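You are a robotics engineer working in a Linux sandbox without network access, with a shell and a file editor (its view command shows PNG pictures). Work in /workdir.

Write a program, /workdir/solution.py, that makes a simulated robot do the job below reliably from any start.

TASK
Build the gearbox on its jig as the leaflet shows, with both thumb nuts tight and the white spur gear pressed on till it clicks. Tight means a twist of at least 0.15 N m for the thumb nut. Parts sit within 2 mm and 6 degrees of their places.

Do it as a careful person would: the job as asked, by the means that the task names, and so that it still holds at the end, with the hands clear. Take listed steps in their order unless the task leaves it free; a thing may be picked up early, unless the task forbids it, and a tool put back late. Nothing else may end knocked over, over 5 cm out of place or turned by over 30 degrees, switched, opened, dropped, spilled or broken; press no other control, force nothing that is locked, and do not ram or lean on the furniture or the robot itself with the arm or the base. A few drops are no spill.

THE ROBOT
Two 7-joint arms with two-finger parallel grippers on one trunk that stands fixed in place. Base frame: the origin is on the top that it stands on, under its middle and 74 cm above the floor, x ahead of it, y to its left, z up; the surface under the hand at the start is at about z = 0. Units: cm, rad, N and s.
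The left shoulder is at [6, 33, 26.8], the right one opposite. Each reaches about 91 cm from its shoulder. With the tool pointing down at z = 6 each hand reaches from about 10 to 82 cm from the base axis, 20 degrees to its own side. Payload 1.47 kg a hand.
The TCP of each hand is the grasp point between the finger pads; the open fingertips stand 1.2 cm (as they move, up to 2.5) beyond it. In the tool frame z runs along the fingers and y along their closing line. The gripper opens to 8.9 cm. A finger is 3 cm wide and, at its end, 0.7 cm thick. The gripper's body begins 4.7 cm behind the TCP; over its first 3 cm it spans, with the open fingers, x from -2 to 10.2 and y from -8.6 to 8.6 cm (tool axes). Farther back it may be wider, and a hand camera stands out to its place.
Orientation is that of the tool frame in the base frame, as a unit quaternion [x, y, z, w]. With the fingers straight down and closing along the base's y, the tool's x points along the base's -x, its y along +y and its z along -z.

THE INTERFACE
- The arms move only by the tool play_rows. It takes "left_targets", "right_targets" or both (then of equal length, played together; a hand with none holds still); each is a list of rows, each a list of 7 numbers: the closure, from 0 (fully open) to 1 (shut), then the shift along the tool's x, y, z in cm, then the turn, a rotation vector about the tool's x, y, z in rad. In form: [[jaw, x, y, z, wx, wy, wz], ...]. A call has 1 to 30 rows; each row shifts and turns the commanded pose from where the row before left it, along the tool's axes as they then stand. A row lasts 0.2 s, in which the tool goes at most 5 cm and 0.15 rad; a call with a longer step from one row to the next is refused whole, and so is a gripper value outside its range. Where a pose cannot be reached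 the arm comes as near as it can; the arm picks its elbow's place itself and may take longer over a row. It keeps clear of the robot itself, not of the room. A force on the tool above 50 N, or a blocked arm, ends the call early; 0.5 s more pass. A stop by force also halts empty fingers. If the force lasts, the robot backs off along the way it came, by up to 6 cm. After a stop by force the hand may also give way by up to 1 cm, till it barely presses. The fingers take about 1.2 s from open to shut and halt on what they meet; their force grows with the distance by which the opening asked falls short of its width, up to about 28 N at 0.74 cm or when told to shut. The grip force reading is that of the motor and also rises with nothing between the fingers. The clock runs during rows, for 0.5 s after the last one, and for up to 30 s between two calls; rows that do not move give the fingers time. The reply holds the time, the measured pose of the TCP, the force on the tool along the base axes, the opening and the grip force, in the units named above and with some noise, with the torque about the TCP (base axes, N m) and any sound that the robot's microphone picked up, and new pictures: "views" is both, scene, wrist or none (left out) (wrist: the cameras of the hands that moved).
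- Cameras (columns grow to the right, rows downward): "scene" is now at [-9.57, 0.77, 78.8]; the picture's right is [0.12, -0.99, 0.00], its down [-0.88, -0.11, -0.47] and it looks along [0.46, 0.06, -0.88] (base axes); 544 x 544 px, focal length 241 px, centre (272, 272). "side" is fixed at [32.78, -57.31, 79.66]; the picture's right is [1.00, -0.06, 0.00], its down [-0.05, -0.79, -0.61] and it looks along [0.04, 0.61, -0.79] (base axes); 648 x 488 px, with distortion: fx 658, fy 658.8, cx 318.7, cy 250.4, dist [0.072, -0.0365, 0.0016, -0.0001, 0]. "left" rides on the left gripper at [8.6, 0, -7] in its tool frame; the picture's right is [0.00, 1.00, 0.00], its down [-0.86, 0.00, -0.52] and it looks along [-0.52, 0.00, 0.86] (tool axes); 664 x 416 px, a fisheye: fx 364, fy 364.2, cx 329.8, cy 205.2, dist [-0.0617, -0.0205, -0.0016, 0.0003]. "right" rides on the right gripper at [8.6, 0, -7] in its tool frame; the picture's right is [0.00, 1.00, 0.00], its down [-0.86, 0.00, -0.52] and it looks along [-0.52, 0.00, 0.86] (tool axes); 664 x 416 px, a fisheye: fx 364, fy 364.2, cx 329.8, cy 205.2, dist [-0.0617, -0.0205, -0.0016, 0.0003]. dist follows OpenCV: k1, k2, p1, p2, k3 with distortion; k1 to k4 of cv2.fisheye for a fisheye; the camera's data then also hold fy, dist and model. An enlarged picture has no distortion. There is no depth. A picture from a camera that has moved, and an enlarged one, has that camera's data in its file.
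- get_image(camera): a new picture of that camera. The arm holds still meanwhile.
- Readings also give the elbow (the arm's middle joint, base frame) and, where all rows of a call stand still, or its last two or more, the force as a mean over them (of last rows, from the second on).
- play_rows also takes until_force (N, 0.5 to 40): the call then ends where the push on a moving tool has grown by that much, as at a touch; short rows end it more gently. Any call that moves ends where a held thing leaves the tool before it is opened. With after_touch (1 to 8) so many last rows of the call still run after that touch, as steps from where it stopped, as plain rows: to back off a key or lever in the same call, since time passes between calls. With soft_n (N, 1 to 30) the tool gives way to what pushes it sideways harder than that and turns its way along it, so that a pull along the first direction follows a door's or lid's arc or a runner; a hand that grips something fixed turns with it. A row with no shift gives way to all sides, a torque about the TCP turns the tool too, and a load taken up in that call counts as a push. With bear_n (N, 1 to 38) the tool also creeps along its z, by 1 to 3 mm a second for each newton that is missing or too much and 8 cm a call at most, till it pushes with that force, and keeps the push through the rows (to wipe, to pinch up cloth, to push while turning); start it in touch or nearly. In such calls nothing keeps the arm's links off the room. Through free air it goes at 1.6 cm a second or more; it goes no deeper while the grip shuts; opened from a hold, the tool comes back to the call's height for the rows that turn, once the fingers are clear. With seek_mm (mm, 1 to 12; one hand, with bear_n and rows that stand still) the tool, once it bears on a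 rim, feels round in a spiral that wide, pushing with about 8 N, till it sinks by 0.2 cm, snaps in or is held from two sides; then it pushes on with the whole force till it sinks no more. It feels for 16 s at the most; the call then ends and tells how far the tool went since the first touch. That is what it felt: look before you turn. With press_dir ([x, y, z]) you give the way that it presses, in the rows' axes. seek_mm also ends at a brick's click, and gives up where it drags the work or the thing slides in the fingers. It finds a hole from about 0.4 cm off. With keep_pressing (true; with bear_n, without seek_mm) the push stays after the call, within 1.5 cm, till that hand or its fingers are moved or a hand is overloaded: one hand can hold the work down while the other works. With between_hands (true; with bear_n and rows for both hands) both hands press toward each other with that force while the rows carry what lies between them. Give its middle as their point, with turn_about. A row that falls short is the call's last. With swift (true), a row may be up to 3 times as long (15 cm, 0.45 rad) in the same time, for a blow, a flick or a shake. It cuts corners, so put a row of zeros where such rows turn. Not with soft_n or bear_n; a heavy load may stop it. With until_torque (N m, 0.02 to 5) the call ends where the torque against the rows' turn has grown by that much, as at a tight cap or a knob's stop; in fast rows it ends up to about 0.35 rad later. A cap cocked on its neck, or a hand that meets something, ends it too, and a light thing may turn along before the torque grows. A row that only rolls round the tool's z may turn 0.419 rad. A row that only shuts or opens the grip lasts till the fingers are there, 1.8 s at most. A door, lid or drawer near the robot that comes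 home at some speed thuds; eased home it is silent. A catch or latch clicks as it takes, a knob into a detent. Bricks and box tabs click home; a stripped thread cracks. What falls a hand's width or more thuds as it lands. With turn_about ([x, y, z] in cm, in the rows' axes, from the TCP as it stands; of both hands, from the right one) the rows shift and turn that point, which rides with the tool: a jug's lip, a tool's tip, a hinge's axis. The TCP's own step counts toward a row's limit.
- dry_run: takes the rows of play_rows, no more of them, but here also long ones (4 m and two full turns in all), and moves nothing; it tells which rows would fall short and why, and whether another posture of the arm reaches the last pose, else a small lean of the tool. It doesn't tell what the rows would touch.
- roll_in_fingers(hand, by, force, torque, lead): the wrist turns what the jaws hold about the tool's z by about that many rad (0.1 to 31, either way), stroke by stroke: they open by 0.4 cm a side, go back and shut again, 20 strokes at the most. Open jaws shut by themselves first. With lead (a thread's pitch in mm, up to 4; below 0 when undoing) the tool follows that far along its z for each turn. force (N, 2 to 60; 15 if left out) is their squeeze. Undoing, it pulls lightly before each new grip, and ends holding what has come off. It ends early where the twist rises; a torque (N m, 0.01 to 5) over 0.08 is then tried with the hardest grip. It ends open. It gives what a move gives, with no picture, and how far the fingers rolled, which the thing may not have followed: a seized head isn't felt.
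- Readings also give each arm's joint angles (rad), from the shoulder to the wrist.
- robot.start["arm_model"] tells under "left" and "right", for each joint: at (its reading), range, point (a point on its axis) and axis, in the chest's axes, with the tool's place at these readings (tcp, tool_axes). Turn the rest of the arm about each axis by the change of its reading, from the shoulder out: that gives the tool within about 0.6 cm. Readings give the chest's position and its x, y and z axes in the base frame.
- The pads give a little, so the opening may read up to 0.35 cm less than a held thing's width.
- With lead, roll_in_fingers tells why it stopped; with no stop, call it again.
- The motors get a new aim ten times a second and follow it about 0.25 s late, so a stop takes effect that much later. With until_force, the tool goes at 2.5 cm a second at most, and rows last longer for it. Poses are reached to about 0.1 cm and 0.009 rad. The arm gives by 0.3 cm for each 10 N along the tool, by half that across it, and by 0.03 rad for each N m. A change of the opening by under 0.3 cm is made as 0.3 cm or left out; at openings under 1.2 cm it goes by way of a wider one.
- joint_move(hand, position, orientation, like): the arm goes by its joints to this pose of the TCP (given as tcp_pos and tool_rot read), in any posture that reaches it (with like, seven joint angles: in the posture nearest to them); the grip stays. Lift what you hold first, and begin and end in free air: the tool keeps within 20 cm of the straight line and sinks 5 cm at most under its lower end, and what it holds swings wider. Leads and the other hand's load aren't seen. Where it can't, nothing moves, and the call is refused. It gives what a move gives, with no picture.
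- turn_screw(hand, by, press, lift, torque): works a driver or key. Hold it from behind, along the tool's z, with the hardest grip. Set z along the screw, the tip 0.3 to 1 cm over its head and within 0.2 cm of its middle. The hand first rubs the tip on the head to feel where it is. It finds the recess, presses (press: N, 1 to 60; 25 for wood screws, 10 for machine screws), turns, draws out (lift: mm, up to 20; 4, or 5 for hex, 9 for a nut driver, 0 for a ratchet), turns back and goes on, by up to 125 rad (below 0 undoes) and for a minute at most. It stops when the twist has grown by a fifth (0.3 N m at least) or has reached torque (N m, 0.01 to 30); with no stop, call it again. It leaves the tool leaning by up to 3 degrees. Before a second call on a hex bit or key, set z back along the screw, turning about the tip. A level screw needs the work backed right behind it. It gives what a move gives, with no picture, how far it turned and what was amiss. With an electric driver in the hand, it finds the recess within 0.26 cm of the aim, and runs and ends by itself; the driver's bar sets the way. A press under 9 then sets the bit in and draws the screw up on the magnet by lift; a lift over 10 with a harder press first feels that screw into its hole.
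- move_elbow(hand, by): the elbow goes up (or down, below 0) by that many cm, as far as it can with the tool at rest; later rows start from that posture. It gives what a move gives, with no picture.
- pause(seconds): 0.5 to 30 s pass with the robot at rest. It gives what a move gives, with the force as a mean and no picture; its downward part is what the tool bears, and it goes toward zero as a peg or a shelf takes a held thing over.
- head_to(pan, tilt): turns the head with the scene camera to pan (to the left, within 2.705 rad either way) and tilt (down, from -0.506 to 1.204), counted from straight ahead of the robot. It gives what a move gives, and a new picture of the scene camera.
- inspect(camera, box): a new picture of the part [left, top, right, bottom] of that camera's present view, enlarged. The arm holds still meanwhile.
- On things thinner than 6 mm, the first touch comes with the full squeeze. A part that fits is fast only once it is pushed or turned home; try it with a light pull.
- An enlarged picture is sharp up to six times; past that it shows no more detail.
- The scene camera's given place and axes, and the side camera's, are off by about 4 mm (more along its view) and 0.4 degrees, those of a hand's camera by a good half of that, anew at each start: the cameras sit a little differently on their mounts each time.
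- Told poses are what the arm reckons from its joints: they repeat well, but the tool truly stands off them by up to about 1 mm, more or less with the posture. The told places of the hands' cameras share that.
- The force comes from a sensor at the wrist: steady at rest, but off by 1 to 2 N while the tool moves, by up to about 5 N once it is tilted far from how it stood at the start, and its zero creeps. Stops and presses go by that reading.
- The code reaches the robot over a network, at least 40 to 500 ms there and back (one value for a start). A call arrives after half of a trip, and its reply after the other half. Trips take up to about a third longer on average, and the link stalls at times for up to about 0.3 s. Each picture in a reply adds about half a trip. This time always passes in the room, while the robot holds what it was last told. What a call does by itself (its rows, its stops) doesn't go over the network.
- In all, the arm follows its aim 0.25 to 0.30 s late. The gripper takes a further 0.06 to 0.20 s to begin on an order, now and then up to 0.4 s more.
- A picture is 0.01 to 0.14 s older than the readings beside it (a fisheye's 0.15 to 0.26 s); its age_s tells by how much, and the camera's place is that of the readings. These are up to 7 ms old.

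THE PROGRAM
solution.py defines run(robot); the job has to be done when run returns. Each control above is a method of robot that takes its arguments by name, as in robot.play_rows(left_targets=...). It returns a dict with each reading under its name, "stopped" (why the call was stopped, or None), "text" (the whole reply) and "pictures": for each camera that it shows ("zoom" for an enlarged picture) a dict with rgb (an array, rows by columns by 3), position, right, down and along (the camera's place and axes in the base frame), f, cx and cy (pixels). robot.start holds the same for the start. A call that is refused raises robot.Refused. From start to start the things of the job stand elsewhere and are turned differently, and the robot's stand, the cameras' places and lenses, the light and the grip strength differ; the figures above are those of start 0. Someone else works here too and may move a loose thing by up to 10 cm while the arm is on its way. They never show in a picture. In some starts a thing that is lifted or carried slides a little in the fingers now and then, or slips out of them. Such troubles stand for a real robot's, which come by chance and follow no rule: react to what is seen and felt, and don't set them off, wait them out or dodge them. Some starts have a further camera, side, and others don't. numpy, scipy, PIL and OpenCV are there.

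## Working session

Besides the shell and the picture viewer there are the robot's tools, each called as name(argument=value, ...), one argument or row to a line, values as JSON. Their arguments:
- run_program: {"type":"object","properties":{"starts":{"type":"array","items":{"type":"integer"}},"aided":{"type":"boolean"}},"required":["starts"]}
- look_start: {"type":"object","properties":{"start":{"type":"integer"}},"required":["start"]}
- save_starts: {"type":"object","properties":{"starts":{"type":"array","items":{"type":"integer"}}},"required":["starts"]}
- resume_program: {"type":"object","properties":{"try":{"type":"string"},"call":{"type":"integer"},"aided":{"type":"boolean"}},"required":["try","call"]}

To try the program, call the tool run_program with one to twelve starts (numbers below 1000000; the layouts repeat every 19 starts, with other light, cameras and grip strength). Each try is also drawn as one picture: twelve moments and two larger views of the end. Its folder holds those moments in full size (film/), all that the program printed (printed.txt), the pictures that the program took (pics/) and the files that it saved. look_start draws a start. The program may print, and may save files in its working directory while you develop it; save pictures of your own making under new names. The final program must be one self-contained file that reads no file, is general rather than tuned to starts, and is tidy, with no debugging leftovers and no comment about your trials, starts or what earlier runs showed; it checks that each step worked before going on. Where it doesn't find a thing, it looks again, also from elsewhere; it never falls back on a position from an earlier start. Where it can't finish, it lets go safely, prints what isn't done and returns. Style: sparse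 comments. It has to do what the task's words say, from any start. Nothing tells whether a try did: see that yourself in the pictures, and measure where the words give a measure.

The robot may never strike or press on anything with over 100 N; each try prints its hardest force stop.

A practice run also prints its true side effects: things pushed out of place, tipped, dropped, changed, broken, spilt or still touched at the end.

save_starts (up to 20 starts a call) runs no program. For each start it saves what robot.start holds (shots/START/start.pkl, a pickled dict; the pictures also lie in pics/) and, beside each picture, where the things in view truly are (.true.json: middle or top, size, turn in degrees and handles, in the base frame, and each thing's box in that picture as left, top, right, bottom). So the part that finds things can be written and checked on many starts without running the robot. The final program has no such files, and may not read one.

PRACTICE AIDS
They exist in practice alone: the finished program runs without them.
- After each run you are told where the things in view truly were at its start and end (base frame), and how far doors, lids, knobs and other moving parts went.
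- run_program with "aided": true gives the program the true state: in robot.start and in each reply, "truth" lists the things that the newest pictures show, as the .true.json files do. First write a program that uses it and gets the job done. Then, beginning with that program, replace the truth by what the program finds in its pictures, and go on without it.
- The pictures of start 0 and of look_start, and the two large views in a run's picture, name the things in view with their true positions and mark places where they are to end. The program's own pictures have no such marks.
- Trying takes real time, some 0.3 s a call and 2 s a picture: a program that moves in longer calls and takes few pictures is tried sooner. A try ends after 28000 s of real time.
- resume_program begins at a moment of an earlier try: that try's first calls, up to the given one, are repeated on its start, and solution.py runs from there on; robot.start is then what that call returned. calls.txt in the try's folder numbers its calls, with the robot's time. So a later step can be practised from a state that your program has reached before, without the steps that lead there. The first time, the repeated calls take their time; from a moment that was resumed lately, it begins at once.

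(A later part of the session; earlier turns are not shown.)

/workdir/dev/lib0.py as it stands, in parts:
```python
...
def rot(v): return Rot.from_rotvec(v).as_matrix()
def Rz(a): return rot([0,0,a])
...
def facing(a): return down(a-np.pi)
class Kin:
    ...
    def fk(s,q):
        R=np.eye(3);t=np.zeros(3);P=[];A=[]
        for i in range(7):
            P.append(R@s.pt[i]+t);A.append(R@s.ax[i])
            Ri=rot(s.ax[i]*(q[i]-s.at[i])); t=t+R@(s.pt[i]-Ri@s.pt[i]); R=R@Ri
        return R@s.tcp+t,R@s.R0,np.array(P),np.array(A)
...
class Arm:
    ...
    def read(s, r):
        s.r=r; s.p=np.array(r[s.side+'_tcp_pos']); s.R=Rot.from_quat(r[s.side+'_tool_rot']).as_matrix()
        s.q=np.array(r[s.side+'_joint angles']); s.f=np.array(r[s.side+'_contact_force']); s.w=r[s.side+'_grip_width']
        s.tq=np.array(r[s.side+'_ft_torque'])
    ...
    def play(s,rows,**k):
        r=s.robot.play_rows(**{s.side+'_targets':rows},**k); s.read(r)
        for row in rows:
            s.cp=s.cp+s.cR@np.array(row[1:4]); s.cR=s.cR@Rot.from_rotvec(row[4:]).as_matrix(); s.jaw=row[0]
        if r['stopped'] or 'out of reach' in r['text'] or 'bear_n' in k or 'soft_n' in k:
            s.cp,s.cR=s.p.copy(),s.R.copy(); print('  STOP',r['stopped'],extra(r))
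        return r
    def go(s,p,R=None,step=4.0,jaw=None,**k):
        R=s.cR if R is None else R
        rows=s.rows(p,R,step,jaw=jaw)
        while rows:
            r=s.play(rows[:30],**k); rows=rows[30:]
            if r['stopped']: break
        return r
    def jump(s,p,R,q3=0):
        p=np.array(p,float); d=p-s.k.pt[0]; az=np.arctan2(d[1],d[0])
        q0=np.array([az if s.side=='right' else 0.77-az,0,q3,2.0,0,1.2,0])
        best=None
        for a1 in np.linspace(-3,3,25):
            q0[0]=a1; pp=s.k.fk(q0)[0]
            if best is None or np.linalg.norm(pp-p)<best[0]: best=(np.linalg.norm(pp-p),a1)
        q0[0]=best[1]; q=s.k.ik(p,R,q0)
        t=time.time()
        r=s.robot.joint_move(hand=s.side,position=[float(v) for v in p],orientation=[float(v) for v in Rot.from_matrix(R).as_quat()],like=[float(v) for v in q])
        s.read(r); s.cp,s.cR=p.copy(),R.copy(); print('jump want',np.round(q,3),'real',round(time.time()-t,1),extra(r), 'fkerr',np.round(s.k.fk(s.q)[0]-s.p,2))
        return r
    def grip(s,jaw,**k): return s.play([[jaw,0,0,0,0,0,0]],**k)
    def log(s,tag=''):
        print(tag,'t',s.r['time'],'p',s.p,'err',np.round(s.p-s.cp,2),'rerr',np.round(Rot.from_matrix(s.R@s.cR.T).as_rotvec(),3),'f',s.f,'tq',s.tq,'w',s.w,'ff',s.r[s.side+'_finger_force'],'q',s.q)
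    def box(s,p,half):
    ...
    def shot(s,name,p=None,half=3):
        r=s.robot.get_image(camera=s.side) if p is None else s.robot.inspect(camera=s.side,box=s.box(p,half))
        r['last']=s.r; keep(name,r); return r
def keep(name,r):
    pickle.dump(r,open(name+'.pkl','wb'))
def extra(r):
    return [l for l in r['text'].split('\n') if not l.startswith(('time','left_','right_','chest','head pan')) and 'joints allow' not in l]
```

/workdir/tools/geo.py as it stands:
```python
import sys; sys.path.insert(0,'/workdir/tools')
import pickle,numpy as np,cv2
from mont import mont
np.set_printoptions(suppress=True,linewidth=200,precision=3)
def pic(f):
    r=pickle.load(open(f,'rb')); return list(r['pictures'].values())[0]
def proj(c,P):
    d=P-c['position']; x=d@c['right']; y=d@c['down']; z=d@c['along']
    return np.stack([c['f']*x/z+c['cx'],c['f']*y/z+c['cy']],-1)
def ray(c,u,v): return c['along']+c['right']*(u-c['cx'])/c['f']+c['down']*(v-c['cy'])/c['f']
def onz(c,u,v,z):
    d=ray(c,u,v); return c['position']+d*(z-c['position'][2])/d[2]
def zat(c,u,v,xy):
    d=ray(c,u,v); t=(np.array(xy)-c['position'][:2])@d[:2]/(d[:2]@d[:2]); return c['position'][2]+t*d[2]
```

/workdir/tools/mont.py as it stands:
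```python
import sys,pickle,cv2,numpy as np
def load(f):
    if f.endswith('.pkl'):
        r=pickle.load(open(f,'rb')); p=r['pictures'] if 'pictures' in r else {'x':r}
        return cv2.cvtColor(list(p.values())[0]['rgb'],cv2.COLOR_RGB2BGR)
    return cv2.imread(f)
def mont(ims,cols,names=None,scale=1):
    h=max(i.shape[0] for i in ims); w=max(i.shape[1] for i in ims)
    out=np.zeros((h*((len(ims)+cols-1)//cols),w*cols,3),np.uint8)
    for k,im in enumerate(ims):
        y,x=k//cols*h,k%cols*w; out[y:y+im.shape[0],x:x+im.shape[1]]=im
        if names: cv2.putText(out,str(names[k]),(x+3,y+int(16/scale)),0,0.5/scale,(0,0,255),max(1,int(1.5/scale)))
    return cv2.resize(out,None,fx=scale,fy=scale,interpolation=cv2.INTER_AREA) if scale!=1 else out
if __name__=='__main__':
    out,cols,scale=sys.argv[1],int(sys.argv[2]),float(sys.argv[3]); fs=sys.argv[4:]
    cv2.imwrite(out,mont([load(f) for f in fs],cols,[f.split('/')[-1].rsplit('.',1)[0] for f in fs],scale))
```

View /workdir/view/a.png

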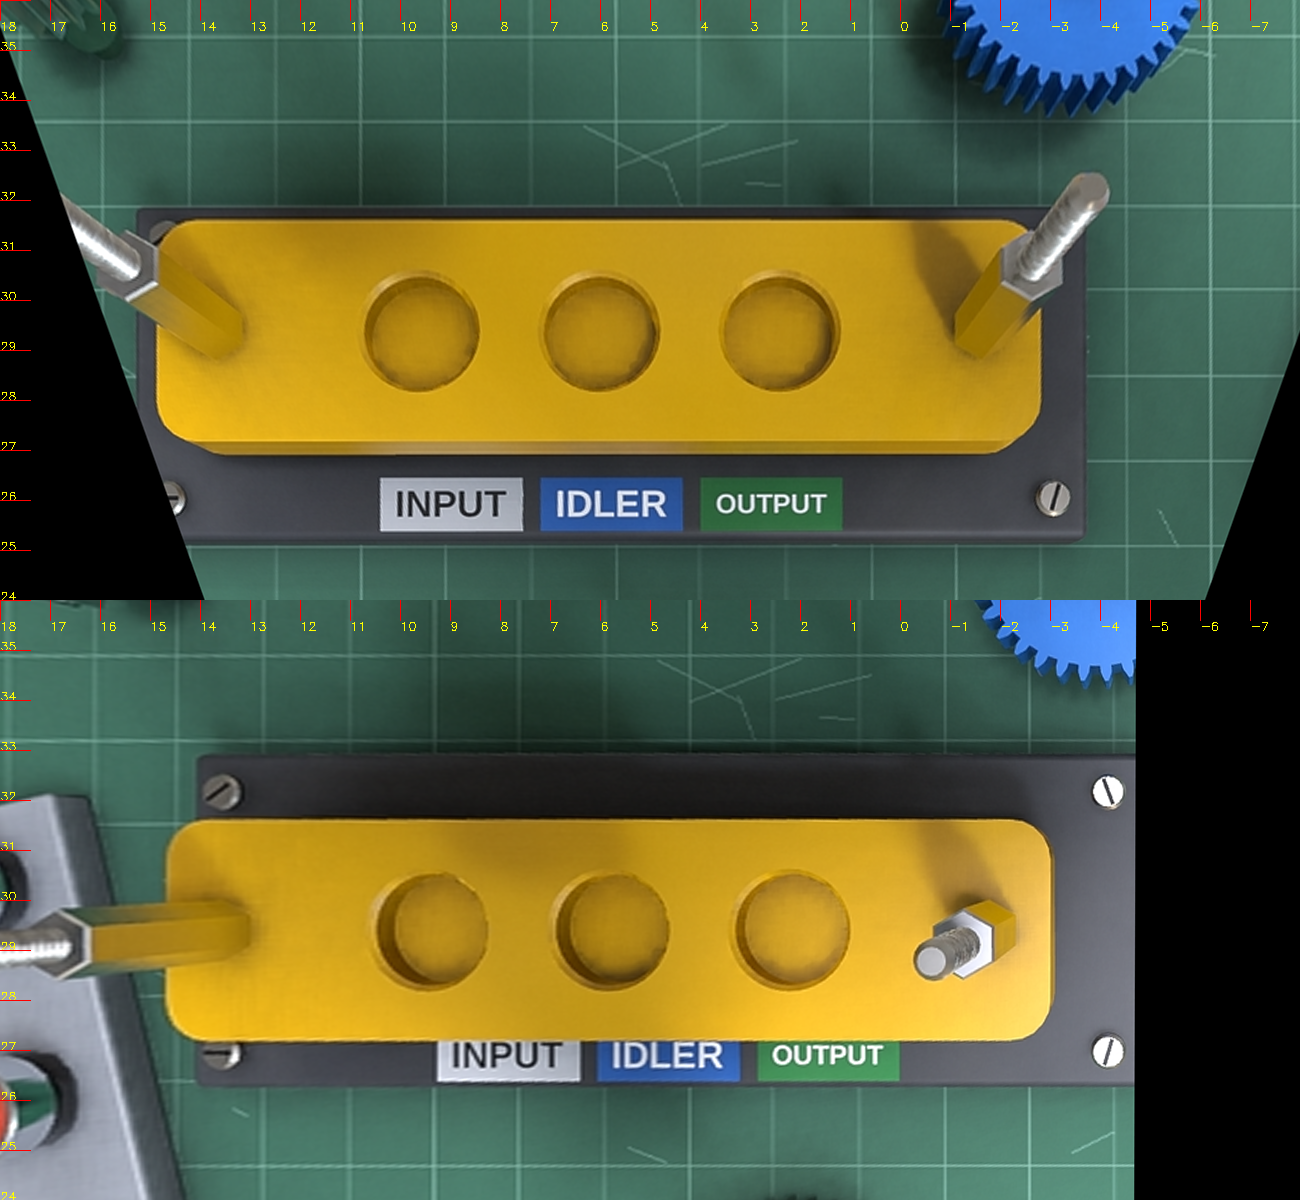

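```bash
cd /workdir; cat > dev/vis0.py <<'E'
import cv2
class View:
    def __init__(s,pic):
        s.C0=np.array(pic['position'],float); s.M0=Rot.from_matrix(np.array([pic['right'],pic['down'],pic['along']])).as_matrix()
        s.f=pic['f']; s.c=np.array([pic['cx'],pic['cy']])-0.5; s.rgb=pic['rgb']; s.img=np.sqrt(s.rgb.astype(np.float32)+4); s.b={}
        s.fix(np.zeros(6))
    def fix(s,e): s.C=s.C0+s.M0.T@e[:3]; s.M=rot(e[3:])@s.M0
    def proj(s,P):
        d=(P-s.C)@s.M.T; return s.f*d[...,:2]/d[...,2:]+s.c
    def blur(s,k):
        if k not in s.b: s.b[k]=cv2.GaussianBlur(s.img,(0,0),k)
        return s.b[k]
    def edges(s,uv,n,reach):
        k=max(0.8,reach/6); st=max(0.5,reach/12); d=np.arange(-reach-2*st,reach+2.1*st,st); t=n[:,::-1]*[1,-1]
        pr=0
        for o in (-1.5,0,1.5):
            q=(uv[:,None]+o*t[:,None]+d[None,:,None]*n[:,None]).astype(np.float32)
            pr=pr+cv2.remap(s.blur(k),q[...,0],q[...,1],cv2.INTER_CUBIC,borderMode=cv2.BORDER_REPLICATE)/3
        g=np.linalg.norm(pr[:,2:]-pr[:,:-2],axis=2)/(2*st)*k*2.5; d=d[1:-1]
        pk=(g[:,1:-1]>=g[:,2:])&(g[:,1:-1]>g[:,:-2])
        sc=pk*np.sqrt(g[:,1:-1])*np.exp(-0.5*(d[1:-1]/(0.7*reach))**2); j=sc.argmax(1)+1; i=np.arange(len(uv))
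        a,b,c=g[i,j-1],g[i,j],g[i,j+1]; off=d[j]+st*np.clip(0.5*(a-c)/np.minimum(a-2*b+c,-1e-6),-1,1)
        h,w=s.rgb.shape[:2]; ins=(uv[:,0]>3)&(uv[:,0]<w-4)&(uv[:,1]>3)&(uv[:,1]<h-4)
        return off,b*(sc.max(1)>0)*ins
def circle(r,z,n=48,c=(0,0)):
    a=np.arange(n)*2*np.pi/n; return np.c_[c[0]+r*np.cos(a),c[1]+r*np.sin(a),a*0+z,-np.sin(a),np.cos(a),a*0]
def seg(a,b,n):
    a,b=np.array(a,float),np.array(b,float); t=(np.arange(n)+.5)/n; return np.c_[a+t[:,None]*(b-a),np.tile((b-a)/np.linalg.norm(b-a),(n,1))]
def fit(views,build,x,sig,reaches=(16,10,6,4,3,2),thr=0.25):
    x=np.array(x,float); x0=x.copy(); sig=np.array(sig,float); free=np.nonzero(sig)[0]
    def uvs(x):
        E=build(x); return E,[v.proj(e[:,:3]) for v,e in zip(views,E)]
    for reach in reaches:
        E,U=uvs(x); N=[];T=[];W=[]
        for v,e,u in zip(views,E,U):
            t=v.proj(e[:,:3]+1e-3*e[:,3:])-u; n=t[:,::-1]*[1,-1]/np.linalg.norm(t,axis=1)[:,None]
            off,g=v.edges(u,n,reach); N.append(n);T.append(u+off[:,None]*n);W.append(np.minimum(1,g/(2*thr))*(g>thr))
        N,T,W=np.vstack(N),np.vstack(T),np.hstack(W)
        res=lambda x:((np.vstack(uvs(x)[1])-T)*N).sum(1)
        r=res(x); J=np.array([(res(x+1e-4*np.eye(len(x))[k])-r)/1e-4 for k in free]).T; d=np.zeros(len(free))
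        for it in range(6):
            w=W/(1+((r+J@d)/(reach*0.3))**2)**2
            d=np.linalg.solve(J.T@(J*w[:,None])+np.diag(sig[free]**-2.),-J.T@(w*r)-(x-x0)[free]/sig[free]**2)
        x[free]+=d
    r=res(x); return x,r,W
def place(E,p,R): return np.c_[E[:,:3]@R.T+p,E[:,3:]@R.T]
def draw(v,E,col=(255,0,255)):
    im=v.rgb[...,::-1].copy()
    for u in v.proj(E[:,:3]):
        if np.abs(u).max()<5000: cv2.circle(im,tuple(np.round(u*8).astype(int).tolist()),7,col,-1,cv2.LINE_AA,3)
    return im
E
cat > dev/dims.py <<'E'
import sys; sys.path.insert(0,'/workdir/tools')
from geo import pic,mont
exec(open('/workdir/dev/lib0.py').read()); exec(open('/workdir/dev/vis0.py').read())
np.set_printoptions(precision=3)
fs=['004_start0/j0z','004_start0/j1z','004_start0/j2z','004_start0/j3z','006_start0/jig0','006_start0/jig1','006_start0/post0','006_start0/post1']
V=[View(pic('/workdir/runs/'+f+'.pkl')) for f in fs]
names='x y yaw z L W d rp post ztop rtop zhex sx sy zs rs'.split()
x=[29.4,5.98,0,2.85,8.8,2.2,3.6,1.21,7.6,7.5,0.2,5.4,3.0,10.1,0.9,0.35]+[0]*6
sig=[1,1,.1,1,0,0,.2,.1,.3,1,.05,0,1,1,1,.1]+[.3]*3+[.005]*3
def build(x):
    X,Y,yaw,z,L,W,d,rp,post,zt,rt,zh,sx,sy,zs,rs=x[:16]
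    for v in V: v.fix(x[16:])
    E=[seg((s*W,-7.5,z),(s*W,7.5,z),50) for s in(-1,1)]+[seg((-1.2,s*L,z),(1.2,s*L,z),14) for s in(-1,1)]
    E+=[circle(rp,z,40,(0,k*d)) for k in(-1,0,1)]
    if STUD: E+=[circle(rt,zt,20,(0,k*post)) for k in(-1,1)]+[circle(rs,zs,20,(a*sx,b*sy)) for a in(-1,1) for b in(-1,1)]
    E=place(np.vstack(E),[X,Y,0],Rz(yaw)); return [E]*len(V)
STUD=False
x,r,w=fit(V,build,x,sig,(20,16,12,8,6,4,3,2))
print(dict(zip(names,x.round(3).tolist())),x[16:],np.median(np.abs(r[w>0])))
STUD=True
x,r,w=fit(V,build,x,sig,(8,6,4,3,2))
print(dict(zip(names,x.round(3).tolist())),x[16:],np.median(np.abs(r[w>0])))
E=build(x); cv2.imwrite('/workdir/view/a.png',mont([draw(v,e) for v,e in zip(V,E)][1:],4,scale=.7))
E
python3 dev/dims.py
```

```text
{'x': 29.499, 'y': 5.866, 'yaw': -0.004, 'z': 2.92, 'L': 8.8, 'W': 2.2, 'd': 3.592, 'rp': 1.128, 'post': 7.6, 'ztop': 7.5, 'rtop': 0.2, 'zhex': 5.4, 'sx': 3.0, 'sy': 10.1, 'zs': 0.9, 'rs': 0.35} [ 0.153  0.112  0.178 -0.004  0.012  0.   ] 0.4008160178078247
{'x': 29.489, 'y': 5.93, 'yaw': 0.002, 'z': 2.842, 'L': 8.8, 'W': 2.2, 'd': 3.591, 'rp': 1.111, 'post': 7.582, 'ztop': 7.552, 'rtop': 0.199, 'zhex': 5.4, 'sx': 2.923, 'sy': 9.921, 'zs': 0.986, 'rs': 0.315} [-0.033  0.102  0.208 -0.004  0.002  0.003] 0.5006566496206293
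```

View /workdir/view/a.png

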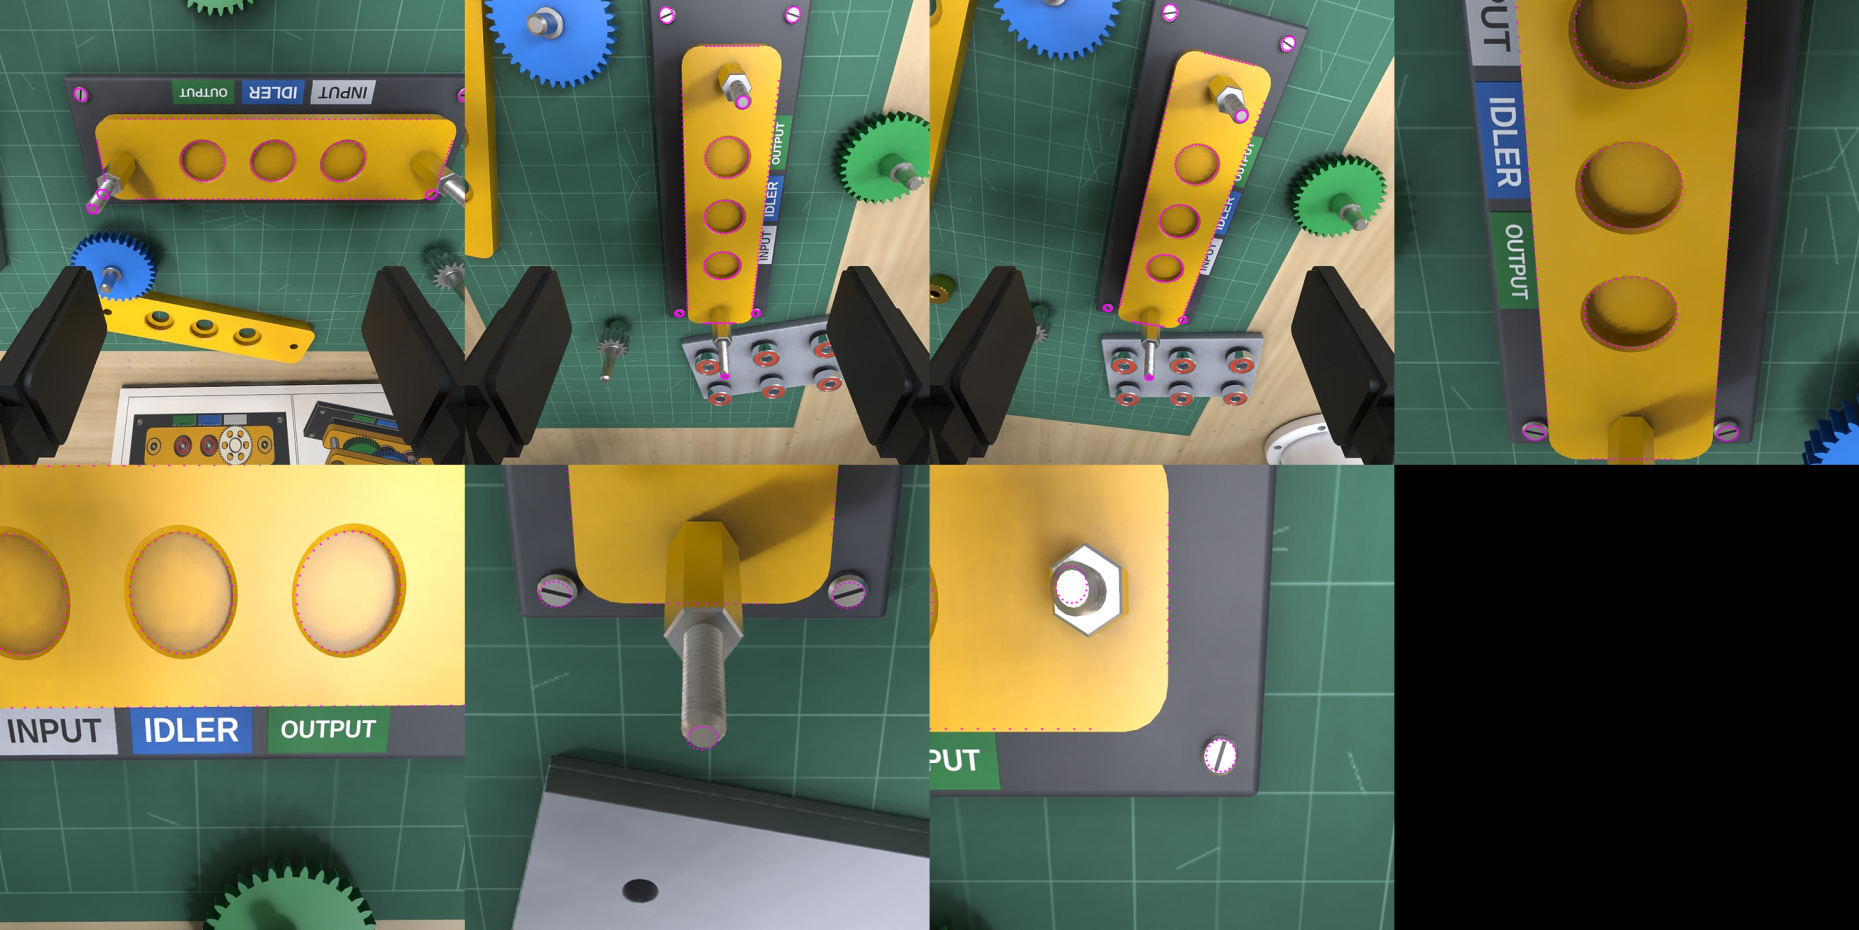

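```bash
cd /workdir; python3 - <<'E'
s=open('dev/lib0.py').read()
s=s.replace("s.cp,s.cR=s.p.copy(),s.R.copy(); print('  STOP',r['stopped'],extra(r))","""
            if 'lies on the row' in r['text']: s.cp=s.p.copy()
            else: s.cp,s.cR=s.p.copy(),s.R.copy()
        if extra(r): print('  >>',[e.replace('the force on the tool changed by as much as was asked; the commanded pose now lies on the row\\'s line, as far along as the tool got','force') for e in extra(r)])""")
s=s.replace("print('jump want',np.round(q,3),'real',round(time.time()-t,1),extra(r), 'fkerr',np.round(s.k.fk(s.q)[0]-s.p,2))","\n        if extra(r): print('  >>',extra(r))")
s=s.replace("'q',s.q)",")").replace("'p',s.p,'err',np.round(s.p-s.cp,2),'rerr',np.round(Rot.from_matrix(s.R@s.cR.T).as_rotvec(),3)","'p',s.p,'err',np.round(s.p-s.cp,2)")
s=s.replace("r['last']=s.r; keep(name,r); return r","r['last']=s.r; keep(name,r)\n        if 'truth' in r and WATCH: print('   truth',[(o['name'][:9],o['centre'],o['yaw'],o['tilt']) for o in r['truth'] if any(w in o['name'] for w in WATCH) and o['centre'][2]>2.65])\n        return r")
s+="\nWATCH=['bearing','gear','plate','nut']\ndef jaw(w): return float(np.clip(1-w/8.88,0,1))\n"
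open('dev/lib0.py','w').write(s)
E
cat > dev/e3.py <<'E'
J=np.array([29.5,5.95]); pi=np.pi
def run(robot):
    a=Arm(robot,'right'); l=Arm(robot,'left')
    l.jump([20,31,52],facing(-0.2))
    R=facing(pi/2)
    a.jump([*J,14],R); a.grip(jaw(1.3))
    a.go([*J,6.2]); a.go([*J,4.5],step=0.1,until_force=3); a.log('plate top'); a.go([*J,12])
    a.go([J[0],J[1]+7.6,12]); a.grip(1);a.go([J[0]+.3,J[1]+7.6,10.8]); a.go([J[0]+.3,J[1]+7.6,9],step=0.1,until_force=3); a.log('stud top'); a.go([J[0],J[1]+7.6,12])
    for k,b in enumerate([(25.5,20.2),(20.8,19.1),(30.2,21.3)]):
        a.go([*b,12],R,jaw=jaw(3.2)); a.go([*b,4.12]); a.log('at'); a.shot(f'b{k}a',[*b,2],3)
        a.grip(1); a.log('grip'); a.go([*b,12]); a.log('up')
        t=J+[0,3.6*(k-1)]
        a.go([*t,12]); a.go([*t,6.5]); a.log('over'); a.shot(f'b{k}b',[*t,3.7],3)
        a.go([*t,4.5],step=0.1,until_force=4); a.log('down');a.shot(f'b{k}c',[*t,3.0],3)
        a.grip(jaw(3.2)); a.log('open'); a.go([*t,7.5]); a.shot(f'b{k}d',[*t,3.0],3)
        a.grip(jaw(1.3)); a.go([*t,6.2]); a.go([*t,4.5],step=0.1,until_force=3); a.log('touch')
        a.play([[a.jaw,0,0,0,0,0,0]]*10,bear_n=20); a.log('press')
        a.go([*t,7.5],R); a.shot(f'b{k}e',[*t,3.0],3); a.go([*t,12])
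E
cat dev/lib0.py dev/e3.py > solution.py
```

```text
(no output)
```

run_program(
  starts=[0],
  aided=true,
)

```text
start 0: the program ran to its end; ended at 89 s after 71 calls; force stops 0; side effects: none; picture: runs/007_start0/film.png
truly, at the start (base frame, cm): gearbox bearing middle [19.7, 23.8, 1.7], turned -77.0 degrees; gearbox bearing middle [24.4, 24.9, 1.7], turned -77.0 degrees; gearbox bearing middle [29.0, 26.0, 1.7], turned -77.0 degrees; gearbox bearing middle [20.8, 19.1, 1.7], turned -77.0 degrees; gearbox bearing middle [25.5, 20.2, 1.7], turned -77.0 degrees; gearbox bearing middle [30.2, 21.3, 1.7], turned -77.0 degrees; output gear middle [20.3, 3.3, 2.1], turned -2.0 degrees; idler gear middle [37.2, -3.7, 2.1], turned 74.0 degrees; input gear middle [37.4, 17.9, 2.6], turned -68.0 degrees; top plate middle [44.8, 1.7, 0.5], turned -106.0 degrees; thumb nut middle [44.9, 17.2, 0.6], turned -42.0 degrees; thumb nut middle [41.0, -20.5, 0.6], turned -2.0 degrees; spur gear middle [39.1, -19.0, 2.0], turned 19.0 degrees; gear block middle [30.8, -17.2, 0.6], turned -104.0 degrees; bearing board middle [24.9, 22.5, 0.8], turned -77.0 degrees; gearbox leaflet middle [62.4, 14.7, 13.3], turned -88.0 degrees
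truly, at the end (base frame, cm): gearbox bearing middle [19.7, 23.7, 1.7], turned -76.0 degrees; gearbox bearing middle [24.4, 24.9, 1.7], turned -76.0 degrees; gearbox bearing middle [29.1, 26.0, 1.7], turned -76.0 degrees; gearbox bearing middle [29.5, 6.0, 2.8], turned -78.0 degrees; gearbox bearing middle [29.5, 2.4, 2.8], turned -77.0 degrees; gearbox bearing middle [29.5, 9.6, 2.8], turned -75.0 degrees; output gear middle [20.3, 3.3, 2.1], turned -2.0 degrees; idler gear middle [37.2, -3.7, 2.1], turned 74.0 degrees; input gear middle [37.4, 17.9, 2.6], turned -68.0 degrees; top plate middle [44.8, 1.7, 0.5], turned -106.0 degrees; thumb nut middle [44.9, 17.2, 0.6], turned -42.0 degrees; thumb nut middle [41.0, -20.5, 0.6], turned -2.0 degrees; spur gear middle [39.1, -19.0, 2.0], turned 19.0 degrees; bearing board middle [25.0, 22.5, 0.8], turned -76.0 degrees; gear block middle [30.8, -17.2, 0.6], turned -104.0 degrees; gearbox leaflet middle [62.4, 14.7, 13.3], turned -88.0 degrees
9 p [29.46  5.85  5.4 ] err [ 0.    0.01 -0.01] f [-0.5 -0.3  0.2] tq [ 0.04 -0.07  0.  ] w 3.17 ff 0.0
   truth [('gearbox b', [29.5, 6.0, 2.8], -77.0, 0), ('gearbox b', [29.5, 2.4, 2.8], -77.0, 0), ('gearbox l', [62.4, 14.7, 13.3], -88.0, 0)]
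  >> ['stopped in row 9 (right hand): force']
touch t 61.7 p [29.5   5.96  5.6 ] err [0. 0. 0.] f [-0.5 -0.6  0.7] tq [ 0.06 -0.06  0.01] w 1.25 ff 0.1
press t 64.4 p [29.54  5.99  5.59] err [0. 0. 0.] f [-3.9 -9.  20.6] tq [-0.15  0.18  0.07] w 1.29 ff 1.1
   truth [('gearbox b', [29.5, 6.0, 2.8], -78.0, 0), ('gearbox b', [29.5, 2.4, 2.8], -77.0, 0), ('gearbox l', [62.4, 14.7, 13.3], -88.0, 0)]
at t 69.2 p [30.22 21.35  3.36] err [ 0.02  0.05 -0.76] f [-0.6 -0.5  0.1] tq [ 0.1  -0.09  0.01] w 3.17 ff 0.0
   truth [('gearbox b', [29.5, 6.0, 2.8], -78.0, 0), ('gearbox b', [29.5, 2.4, 2.8], -77.0, 0), ('gearbox l', [62.4, 14.7, 13.3], -88.0, 0)]
grip t 71.0 p [30.18 21.31  3.33] err [-0.02  0.01 -0.79] f [-0.7 -0.2  1.6] tq [ 0.05 -0.03  0.01] w 2.21 ff 27.8
up t 72.2 p [30.16 21.28 11.14] err [-0.04 -0.02 -0.86] f [-0.6 -0.3  1. ] tq [ 0.06 -0.09  0.01] w 2.21 ff 27.6
over t 74.8 p [29.47  9.63  5.61] err [-0.03  0.08 -0.89] f [-0.5 -0.3  0.2] tq [ 0.06 -0.08  0.  ] w 2.21 ff 28.6
   truth [('gearbox b', [29.5, 6.0, 2.8], -78.0, 0), ('gearbox b', [29.5, 2.4, 2.8], -77.0, 0), ('gearbox b', [29.4, 9.7, 3.9], -76.0, 0), ('gearbox l', [62.4, 14.7, 13.3], -88.0, 0)]
  >> ['stopped in row 5 (right hand): force']
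down t 76.7 p [29.46  9.57  5.42] err [0. 0. 0.] f [-0.1 -0.1  0.6] tq [-0.02  0.01  0.  ] w 2.21 ff 28.4
   truth [('gearbox b', [29.5, 6.0, 2.8], -78.0, 0), ('gearbox b', [29.5, 2.4, 2.8], -77.0, 0), ('gearbox b', [29.4, 9.6, 3.8], -76.0, 0), ('gearbox l', [62.4, 14.7, 13.3], -88.0, 0)]
open t 78.2 p [29.45  9.58  5.41] err [-0.01  0.01 -0.01] f [-0.2 -0.1  0.1] tq [ 0.02 -0.01  0.  ] w 3.17 ff 0.1
   truth [('gearbox b', [29.5, 6.0, 2.8], -78.0, 0), ('gearbox b', [29.5, 2.4, 2.8], -77.0, 0), ('gearbox b', [29.5, 9.6, 2.8], -75.0, 0), ('gearbox l', [62.4, 14.7, 13.3], -88.0, 0)]
  >> ['stopped in row 8 (right hand): force']
touch t 83.9 p [29.48  9.55  5.61] err [0. 0. 0.] f [-0.3 -0.3  0.4] tq [ 0.02 -0.02  0.  ] w 1.25 ff 0.0
press t 86.6 p [29.57  9.61  5.58] err [0. 0. 0.] f [-5.  -7.8 19.1] tq [-0.14  0.23  0.05] w 1.32 ff 1.2
   truth [('gearbox b', [29.5, 6.0, 2.8], -78.0, 0), ('gearbox b', [29.5, 2.4, 2.8], -77.0, 0), ('gearbox b', [29.5, 9.6, 2.8], -75.0, 0), ('gearbox l', [62.4, 14.7, 13.3], -88.0, 0)]
```

```bash
cd /workdir; d=$(ls -d runs/* | tail -1); echo $d; cut -c1-250 $d/printed.txt; python3 tools/mont.py view/a.png 5 0.55 $d/b[01][a-e].pkl
```

```text
runs/007_start0
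  >> ['stopped in row 9 (right hand): force']
plate top t 12.1 p [29.51  5.99  5.41] err [0. 0. 0.] f [0.  0.2 1.1] tq [ 0.04 -0.02 -0.01] w 1.29 ff 0.1
  >> ['stopped in row 13 (right hand): force']
stud top t 19.4 p [29.76 13.53  9.97] err [0. 0. 0.] f [-0.3 -0.6  1.2] tq [ 0.01 -0.02  0.  ] w 0.0 ff 23.2
at t 22.7 p [25.52 20.13  4.11] err [ 0.02 -0.07 -0.01] f [-0.1 -0.2  0.3] tq [ 0.03 -0.01  0.  ] w 3.2 ff 0.0
   truth [('gearbox l', [62.4, 14.7, 13.3], -88.0, 0)]
grip t 24.4 p [25.53 20.13  4.14] err [ 0.03 -0.07  0.02] f [-0.3 -0.1  0.6] tq [ 0.02 -0.04  0.01] w 2.21 ff 27.7
up t 25.7 p [25.49 20.18 12.06] err [-0.01 -0.02  0.06] f [-0.5 -0.5  0.5] tq [ 0.09 -0.07  0.01] w 2.21 ff 27.8
over t 28.6 p [29.53  2.33  6.47] err [ 0.03 -0.02 -0.03] f [-0.3  0.  -0.3] tq [ 0.   -0.04  0.01] w 2.21 ff 27.6
   truth [('gearbox b', [29.5, 2.4, 3.9], -77.0, 0)]
  >> ['stopped in row 14 (right hand): force']
down t 32.3 p [29.51  2.34  5.4 ] err [0. 0. 0.] f [-0.3 -0.5  0.7] tq [ 0.06 -0.01  0.01] w 2.21 ff 28.1
   truth [('gearbox b', [29.5, 2.4, 2.9], -77.0, 0)]
open t 33.9 p [29.51  2.33  5.39] err [ 0.   -0.01 -0.01] f [-0.3 -0.4  0.3] tq [ 0.05 -0.04  0.  ] w 3.17 ff 0.0
   truth [('gearbox b', [29.5, 2.4, 2.8], -77.0, 0)]
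  >> ['stopped in row 9 (right hand): force']
touch t 39.6 p [29.51  2.36  5.64] err [0. 0. 0.] f [-0.2 -0.7  0.8] tq [0.06 0.   0.  ] w 1.29 ff 0.0
press t 42.3 p [29.56  2.41  5.61] err [0. 0. 0.] f [-4.  -8.8 20.9] tq [-0.13  0.17  0.04] w 1.32 ff 1.3
   truth [('gearbox b', [29.5, 2.4, 2.8], -77.0, 0)]
at t 47.4 p [20.74 19.05  3.26] err [-0.06 -0.05 -0.86] f [-0.8 -1.5  2.8] tq [ 0.06 -0.09  0.  ] w 3.17 ff 0.0
   truth [('gearbox b', [29.5, 2.4, 2.8], -77.0, 0), ('gearbox l', [62.4, 14.7, 13.3], -88.0, 0)]
grip t 49.1 p [20.79 19.07  3.3 ] err [-0.01 -0.03 -0.82] f [-0.6 -0.9  2.8] tq [ 0.02 -0.06 -0.01] w 2.21 ff 28.2
up t 50.3 p [20.81 19.07 11.18] err [ 0.01 -0.03 -0.82] f [-0.6 -0.3  0.3] tq [ 0.06 -0.09  0.01] w 2.21 ff 28.1
over t 52.9 p [29.48  5.86  5.61] err [-0.02 -0.09 -0.89] f [-0.4  0.1  0.4] tq [ 0.   -0.06  0.01] w 2.21 ff 28.1
   truth [('gearbox b', [29.4, 5.9, 3.9], -77.0, 0), ('gearbox b', [29.5, 2.4, 2.8], -77.0, 0), ('gearbox l', [62.4, 14.7, 13.3], -88.0, 0)]
  >> ['stopped in row 4 (right hand): force']
down t 54.5 p [29.46  5.84  5.41] err [0. 0. 0.] f [-0.3 -0.3  0.7] tq [ 0.   -0.05  0.01] w 2.21 ff 27.9
   truth [('gearbox b', [29.5, 5.9, 3.7], -77.0, 0), ('gearbox b', [29.5, 2.4, 2.8], -77.0, 0), ('gearbox l', [62.4, 14.7, 13.3], -88.0, 0)]
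open t 55.9 p [29.46  5.85  5.4 ] err [ 0.    0.01 -0.01] f [-0.5 -0.3  0.2] tq [ 0.04 -0.07  0.  ] w 3.17 ff 0.0
   truth [('gearbox b', [29.5, 6.0, 2.8], -77.0, 0), ('gearbox b', [29.5, 2.4, 2.8], -77.0, 0), ('gearbox l', [62.4, 14.7, 13.3], -88.0, 0)]
  >> ['stopped in row 9 (right hand): force']
touch t 61.7 p [29.5   5.96  5.6 ] err [0. 0. 0.] f [-0.5 -0.6  0.7] tq [ 0.06 -0.06  0.01] w 1.25 ff 0.1
press t 64.4 p [29.54  5.99  5.59] err [0. 0. 0.] f [-3.9 -9.  20.6] tq [-0.15  0.18  0.07] w 1.29 ff 1.1
   truth [('gearbox b', [29.5, 6.0, 2.8], -78.0, 0), ('gearbox b', [29.5, 2.4, 2.8], -77.0, 0), ('gearbox l', [62.4, 14.7, 13.3], -88.0, 0)]
at t 69.2 p [30.22 21.35  3.36] err [ 0.02  0.05 -0.76] f [-0.6 -0.5  0.1] tq [ 0.1  -0.09  0.01] w 3.17 ff 0.0
   truth [('gearbox b', [29.5, 6.0, 2.8], -78.0, 0), ('gearbox b', [29.5, 2.4, 2.8], -77.0, 0), ('gearbox l', [62.4, 14.7, 13.3], -88.0, 0)]
grip t 71.0 p [30.18 21.31  3.33] err [-0.02  0.01 -0.79] f [-0.7 -0.2  1.6] tq [ 0.05 -0.03  0.01] w 2.21 ff 27.8
up t 72.2 p [30.16 21.28 11.14] err [-0.04 -0.02 -0.86] f [-0.6 -0.3  1. ] tq [ 0.06 -0.09  0.01] w 2.21 ff 27.6
over t 74.8 p [29.47  9.63  5.61] err [-0.03  0.08 -0.89] f [-0.5 -0.3  0.2] tq [ 0.06 -0.08  0.  ] w 2.21 ff 28.6
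   truth [('gearbox b', [29.5, 6.0, 2.8], -78.0, 0), ('gearbox b', [29.5, 2.4, 2.8], -77.0, 0), ('gearbox b', [29.4, 9.7, 3.9], -76.0, 0), ('gearbox l', [62.4, 14.7, 13.3], -88.0, 0)]
  >> ['stopped in row 5 (right hand): force']
down t 76.7 p [29.46  9.57  5.42] err [0. 0. 0.] f [-0.1 -0.1  0.6] tq [-0.02  0.01  0.  ] w 2.21 ff 28.4
   truth [('gearbox b', [29.5, 6.0, 2.8], -78.0, 0), ('gearbox b', [29.5, 2.4, 2.8], -77.0, 0), ('gearbox b', [29.4, 9.6, 3.8], -76.0, 0), ('gearbox l', [62.4, 14.7, 13.3], -88.0, 0)]
open t 78.2 p [29.45  9.58  5.41] err [-0.01  0.01 -0.01] f [-0.2 -0.1  0.1] tq [ 0.02 -0.01  0.  ] w 3.17 ff 0.1
   truth [('gearbox b', [29.5, 6.0, 2.8], -78.0, 0), ('gearbox b', [29.5, 2.4, 2.8], -77.0, 0), ('gearbox b', [29.5, 9.6, 2.8], -75.0, 0), ('gearbox l', [62.4, 14.7, 13.3], -88.0, 0)]
  >> ['stopped in row 8 (right hand): force']
touch t 83.9 p [29.48  9.55  5.61] err [0. 0. 0.] f [-0.3 -0.3  0.4] tq [ 0.02 -0.02  0.  ] w 1.25 ff 0.0
press t 86.6 p [29.57  9.61  5.58] err [0. 0. 0.] f [-5.  -7.8 19.1] tq [-0.14  0.23  0.05] w 1.32 ff 1.2
   truth [('gearbox b', [29.5, 6.0, 2.8], -78.0, 0), ('gearbox b', [29.5, 2.4, 2.8], -77.0, 0), ('gearbox b', [29.5, 9.6, 2.8], -75.0, 0), ('gearbox l', [62.4, 14.7, 13.3], -88.0, 0)]
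```

View /workdir/view/a.png

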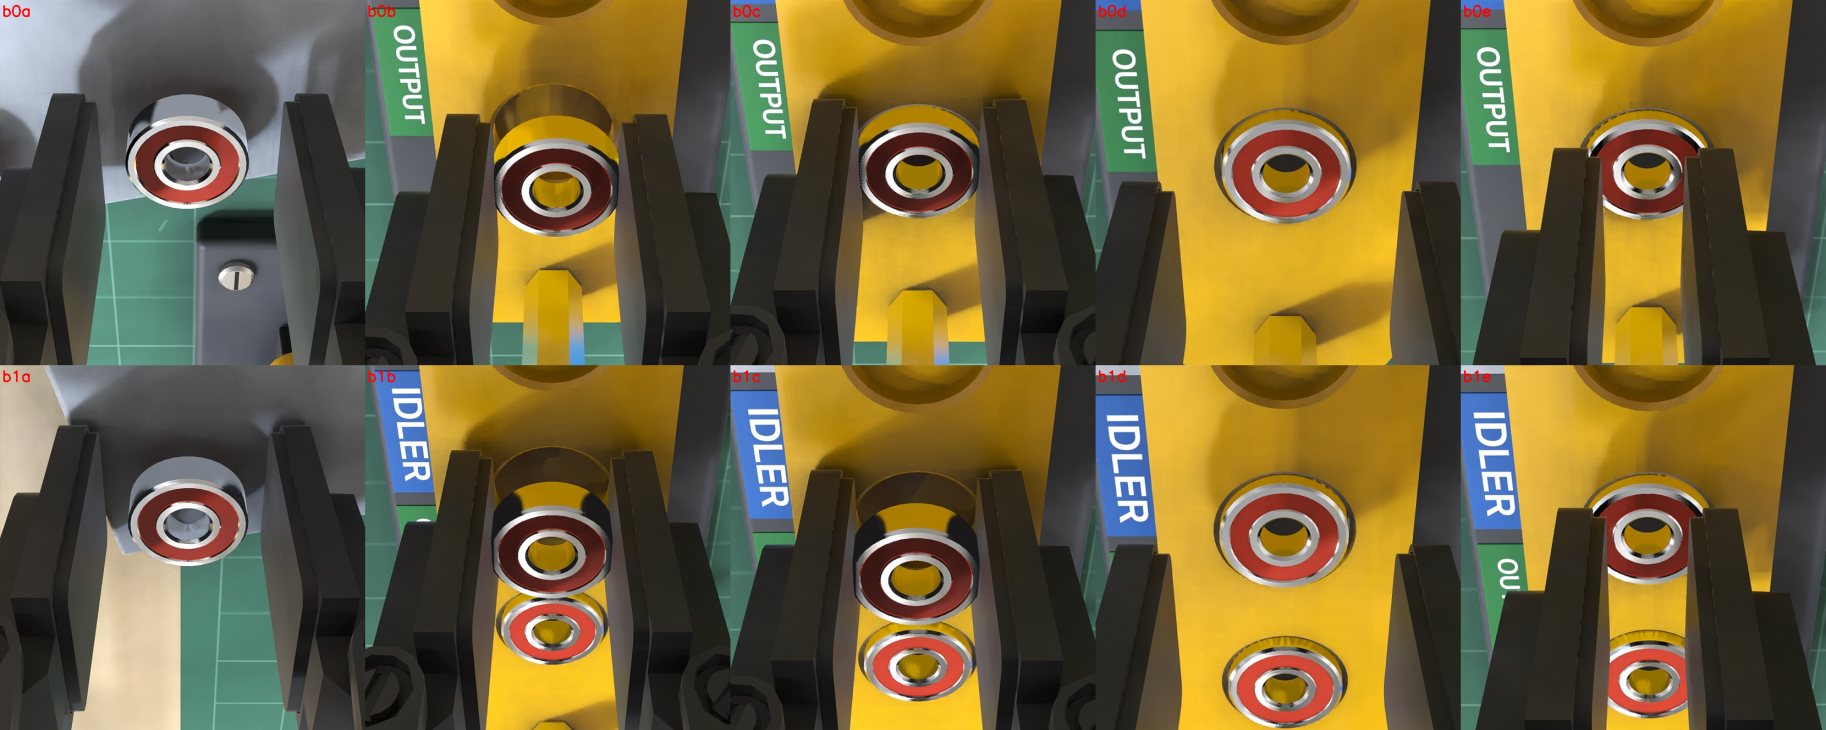

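```bash
cd /workdir; cat >> dev/lib0.py <<'E'
_log=open('log.txt','w')
import builtins
def print(*a): builtins.print(*a,file=_log,flush=True)
E
cat > dev/e4.py <<'E'
J=np.array([29.5,5.98]); pi=np.pi
WATCH=['put gear','idler gear']
def run(robot):
    a=Arm(robot,'right'); a.jaw=jaw(a.w)
    R=facing(pi/2)
    for k,(b,top) in enumerate([((20.33,3.3),4.2),((37.2,-3.7),4.2),((37.4,17.9),5.2)]):
        a.go([*b,13],R,jaw=jaw(2.2)); a.go([*b,7.8]); a.go([*b,5.6 if k<2 else 6.0]); a.log('at'); a.shot(f'g{k}a',[*b,3],3.5)
        a.grip(1); a.log('grip'); a.go([*b,14.5]); a.log('up')
        t=J+[0,3.6*(k-1)]; z=8.0 if k<2 else 8.4
        a.go([*t,14.5]); a.go([*t,z+1.3]); a.log('over'); a.shot(f'g{k}b',[*t,5.5],3.5)
        a.go([*t,z-0.3],step=0.1,until_force=3); a.log('down');a.shot(f'g{k}c',[*t,5.0],3.5)
        for i in range(8):
            if a.p[2]<z+0.15: break
            a.go(a.cp+[0,0,0.15],Rz(0.06)@a.cR); a.go([*t,z-0.3],step=0.1,until_force=3); a.log('twist')
        a.grip(jaw(2.2)); a.log('open'); a.go([*t,11.5],R); a.shot(f'g{k}d',[*t,5.0],3.5)
        a.go([*t,13])
E
cat dev/lib0.py dev/e4.py > solution.py
```

```text
(no output)
```

resume_program(
  try="007_start0",
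  call=71,
  aided=true,
)

```text
start 0: the program ran to its end; ended at 139 s after 45 calls; force stops 0; side effects: none; picture: runs/008_start0/film.png
truly, at the start (base frame, cm): gearbox bearing middle [19.7, 23.8, 1.7], turned -77.0 degrees; gearbox bearing middle [24.4, 24.9, 1.7], turned -77.0 degrees; gearbox bearing middle [29.0, 26.0, 1.7], turned -77.0 degrees; gearbox bearing middle [20.8, 19.1, 1.7], turned -77.0 degrees; gearbox bearing middle [25.5, 20.2, 1.7], turned -77.0 degrees; gearbox bearing middle [30.2, 21.3, 1.7], turned -77.0 degrees; output gear middle [20.3, 3.3, 2.1], turned -2.0 degrees; idler gear middle [37.2, -3.7, 2.1], turned 74.0 degrees; input gear middle [37.4, 17.9, 2.6], turned -68.0 degrees; top plate middle [44.8, 1.7, 0.5], turned -106.0 degrees; thumb nut middle [44.9, 17.2, 0.6], turned -42.0 degrees; thumb nut middle [41.0, -20.5, 0.6], turned -2.0 degrees; spur gear middle [39.1, -19.0, 2.0], turned 19.0 degrees; gear block middle [30.8, -17.2, 0.6], turned -104.0 degrees; bearing board middle [24.9, 22.5, 0.8], turned -77.0 degrees; gearbox leaflet middle [62.4, 14.7, 13.3], turned -88.0 degrees
truly, at the end (base frame, cm): gearbox bearing middle [19.7, 23.7, 1.7], turned -76.0 degrees; gearbox bearing middle [24.4, 24.9, 1.7], turned -76.0 degrees; gearbox bearing middle [29.1, 26.0, 1.7], turned -76.0 degrees; gearbox bearing middle [29.5, 6.0, 2.7], turned -78.0 degrees; gearbox bearing middle [29.5, 2.4, 2.8], turned -77.0 degrees; gearbox bearing middle [29.5, 9.6, 2.8], turned -75.0 degrees; output gear middle [29.5, 2.4, 4.6], turned -1.0 degrees; idler gear middle [29.6, 6.0, 4.6], turned 72.0 degrees; input gear middle [29.5, 9.6, 5.1], turned -68.0 degrees; top plate middle [44.8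, 1.7, 0.5], turned -106.0 degrees; thumb nut middle [44.9, 17.2, 0.6], turned -42.0 degrees; thumb nut middle [41.0, -20.5, 0.6], turned -2.0 degrees; spur gear middle [39.1, -19.0, 2.0], turned 19.0 degrees; bearing board middle [25.0, 22.5, 0.8], turned -76.0 degrees; gear block middle [30.8, -17.2, 0.6], turned -104.0 degrees; gearbox leaflet middle [62.4, 14.7, 13.3], turned -88.0 degrees
```

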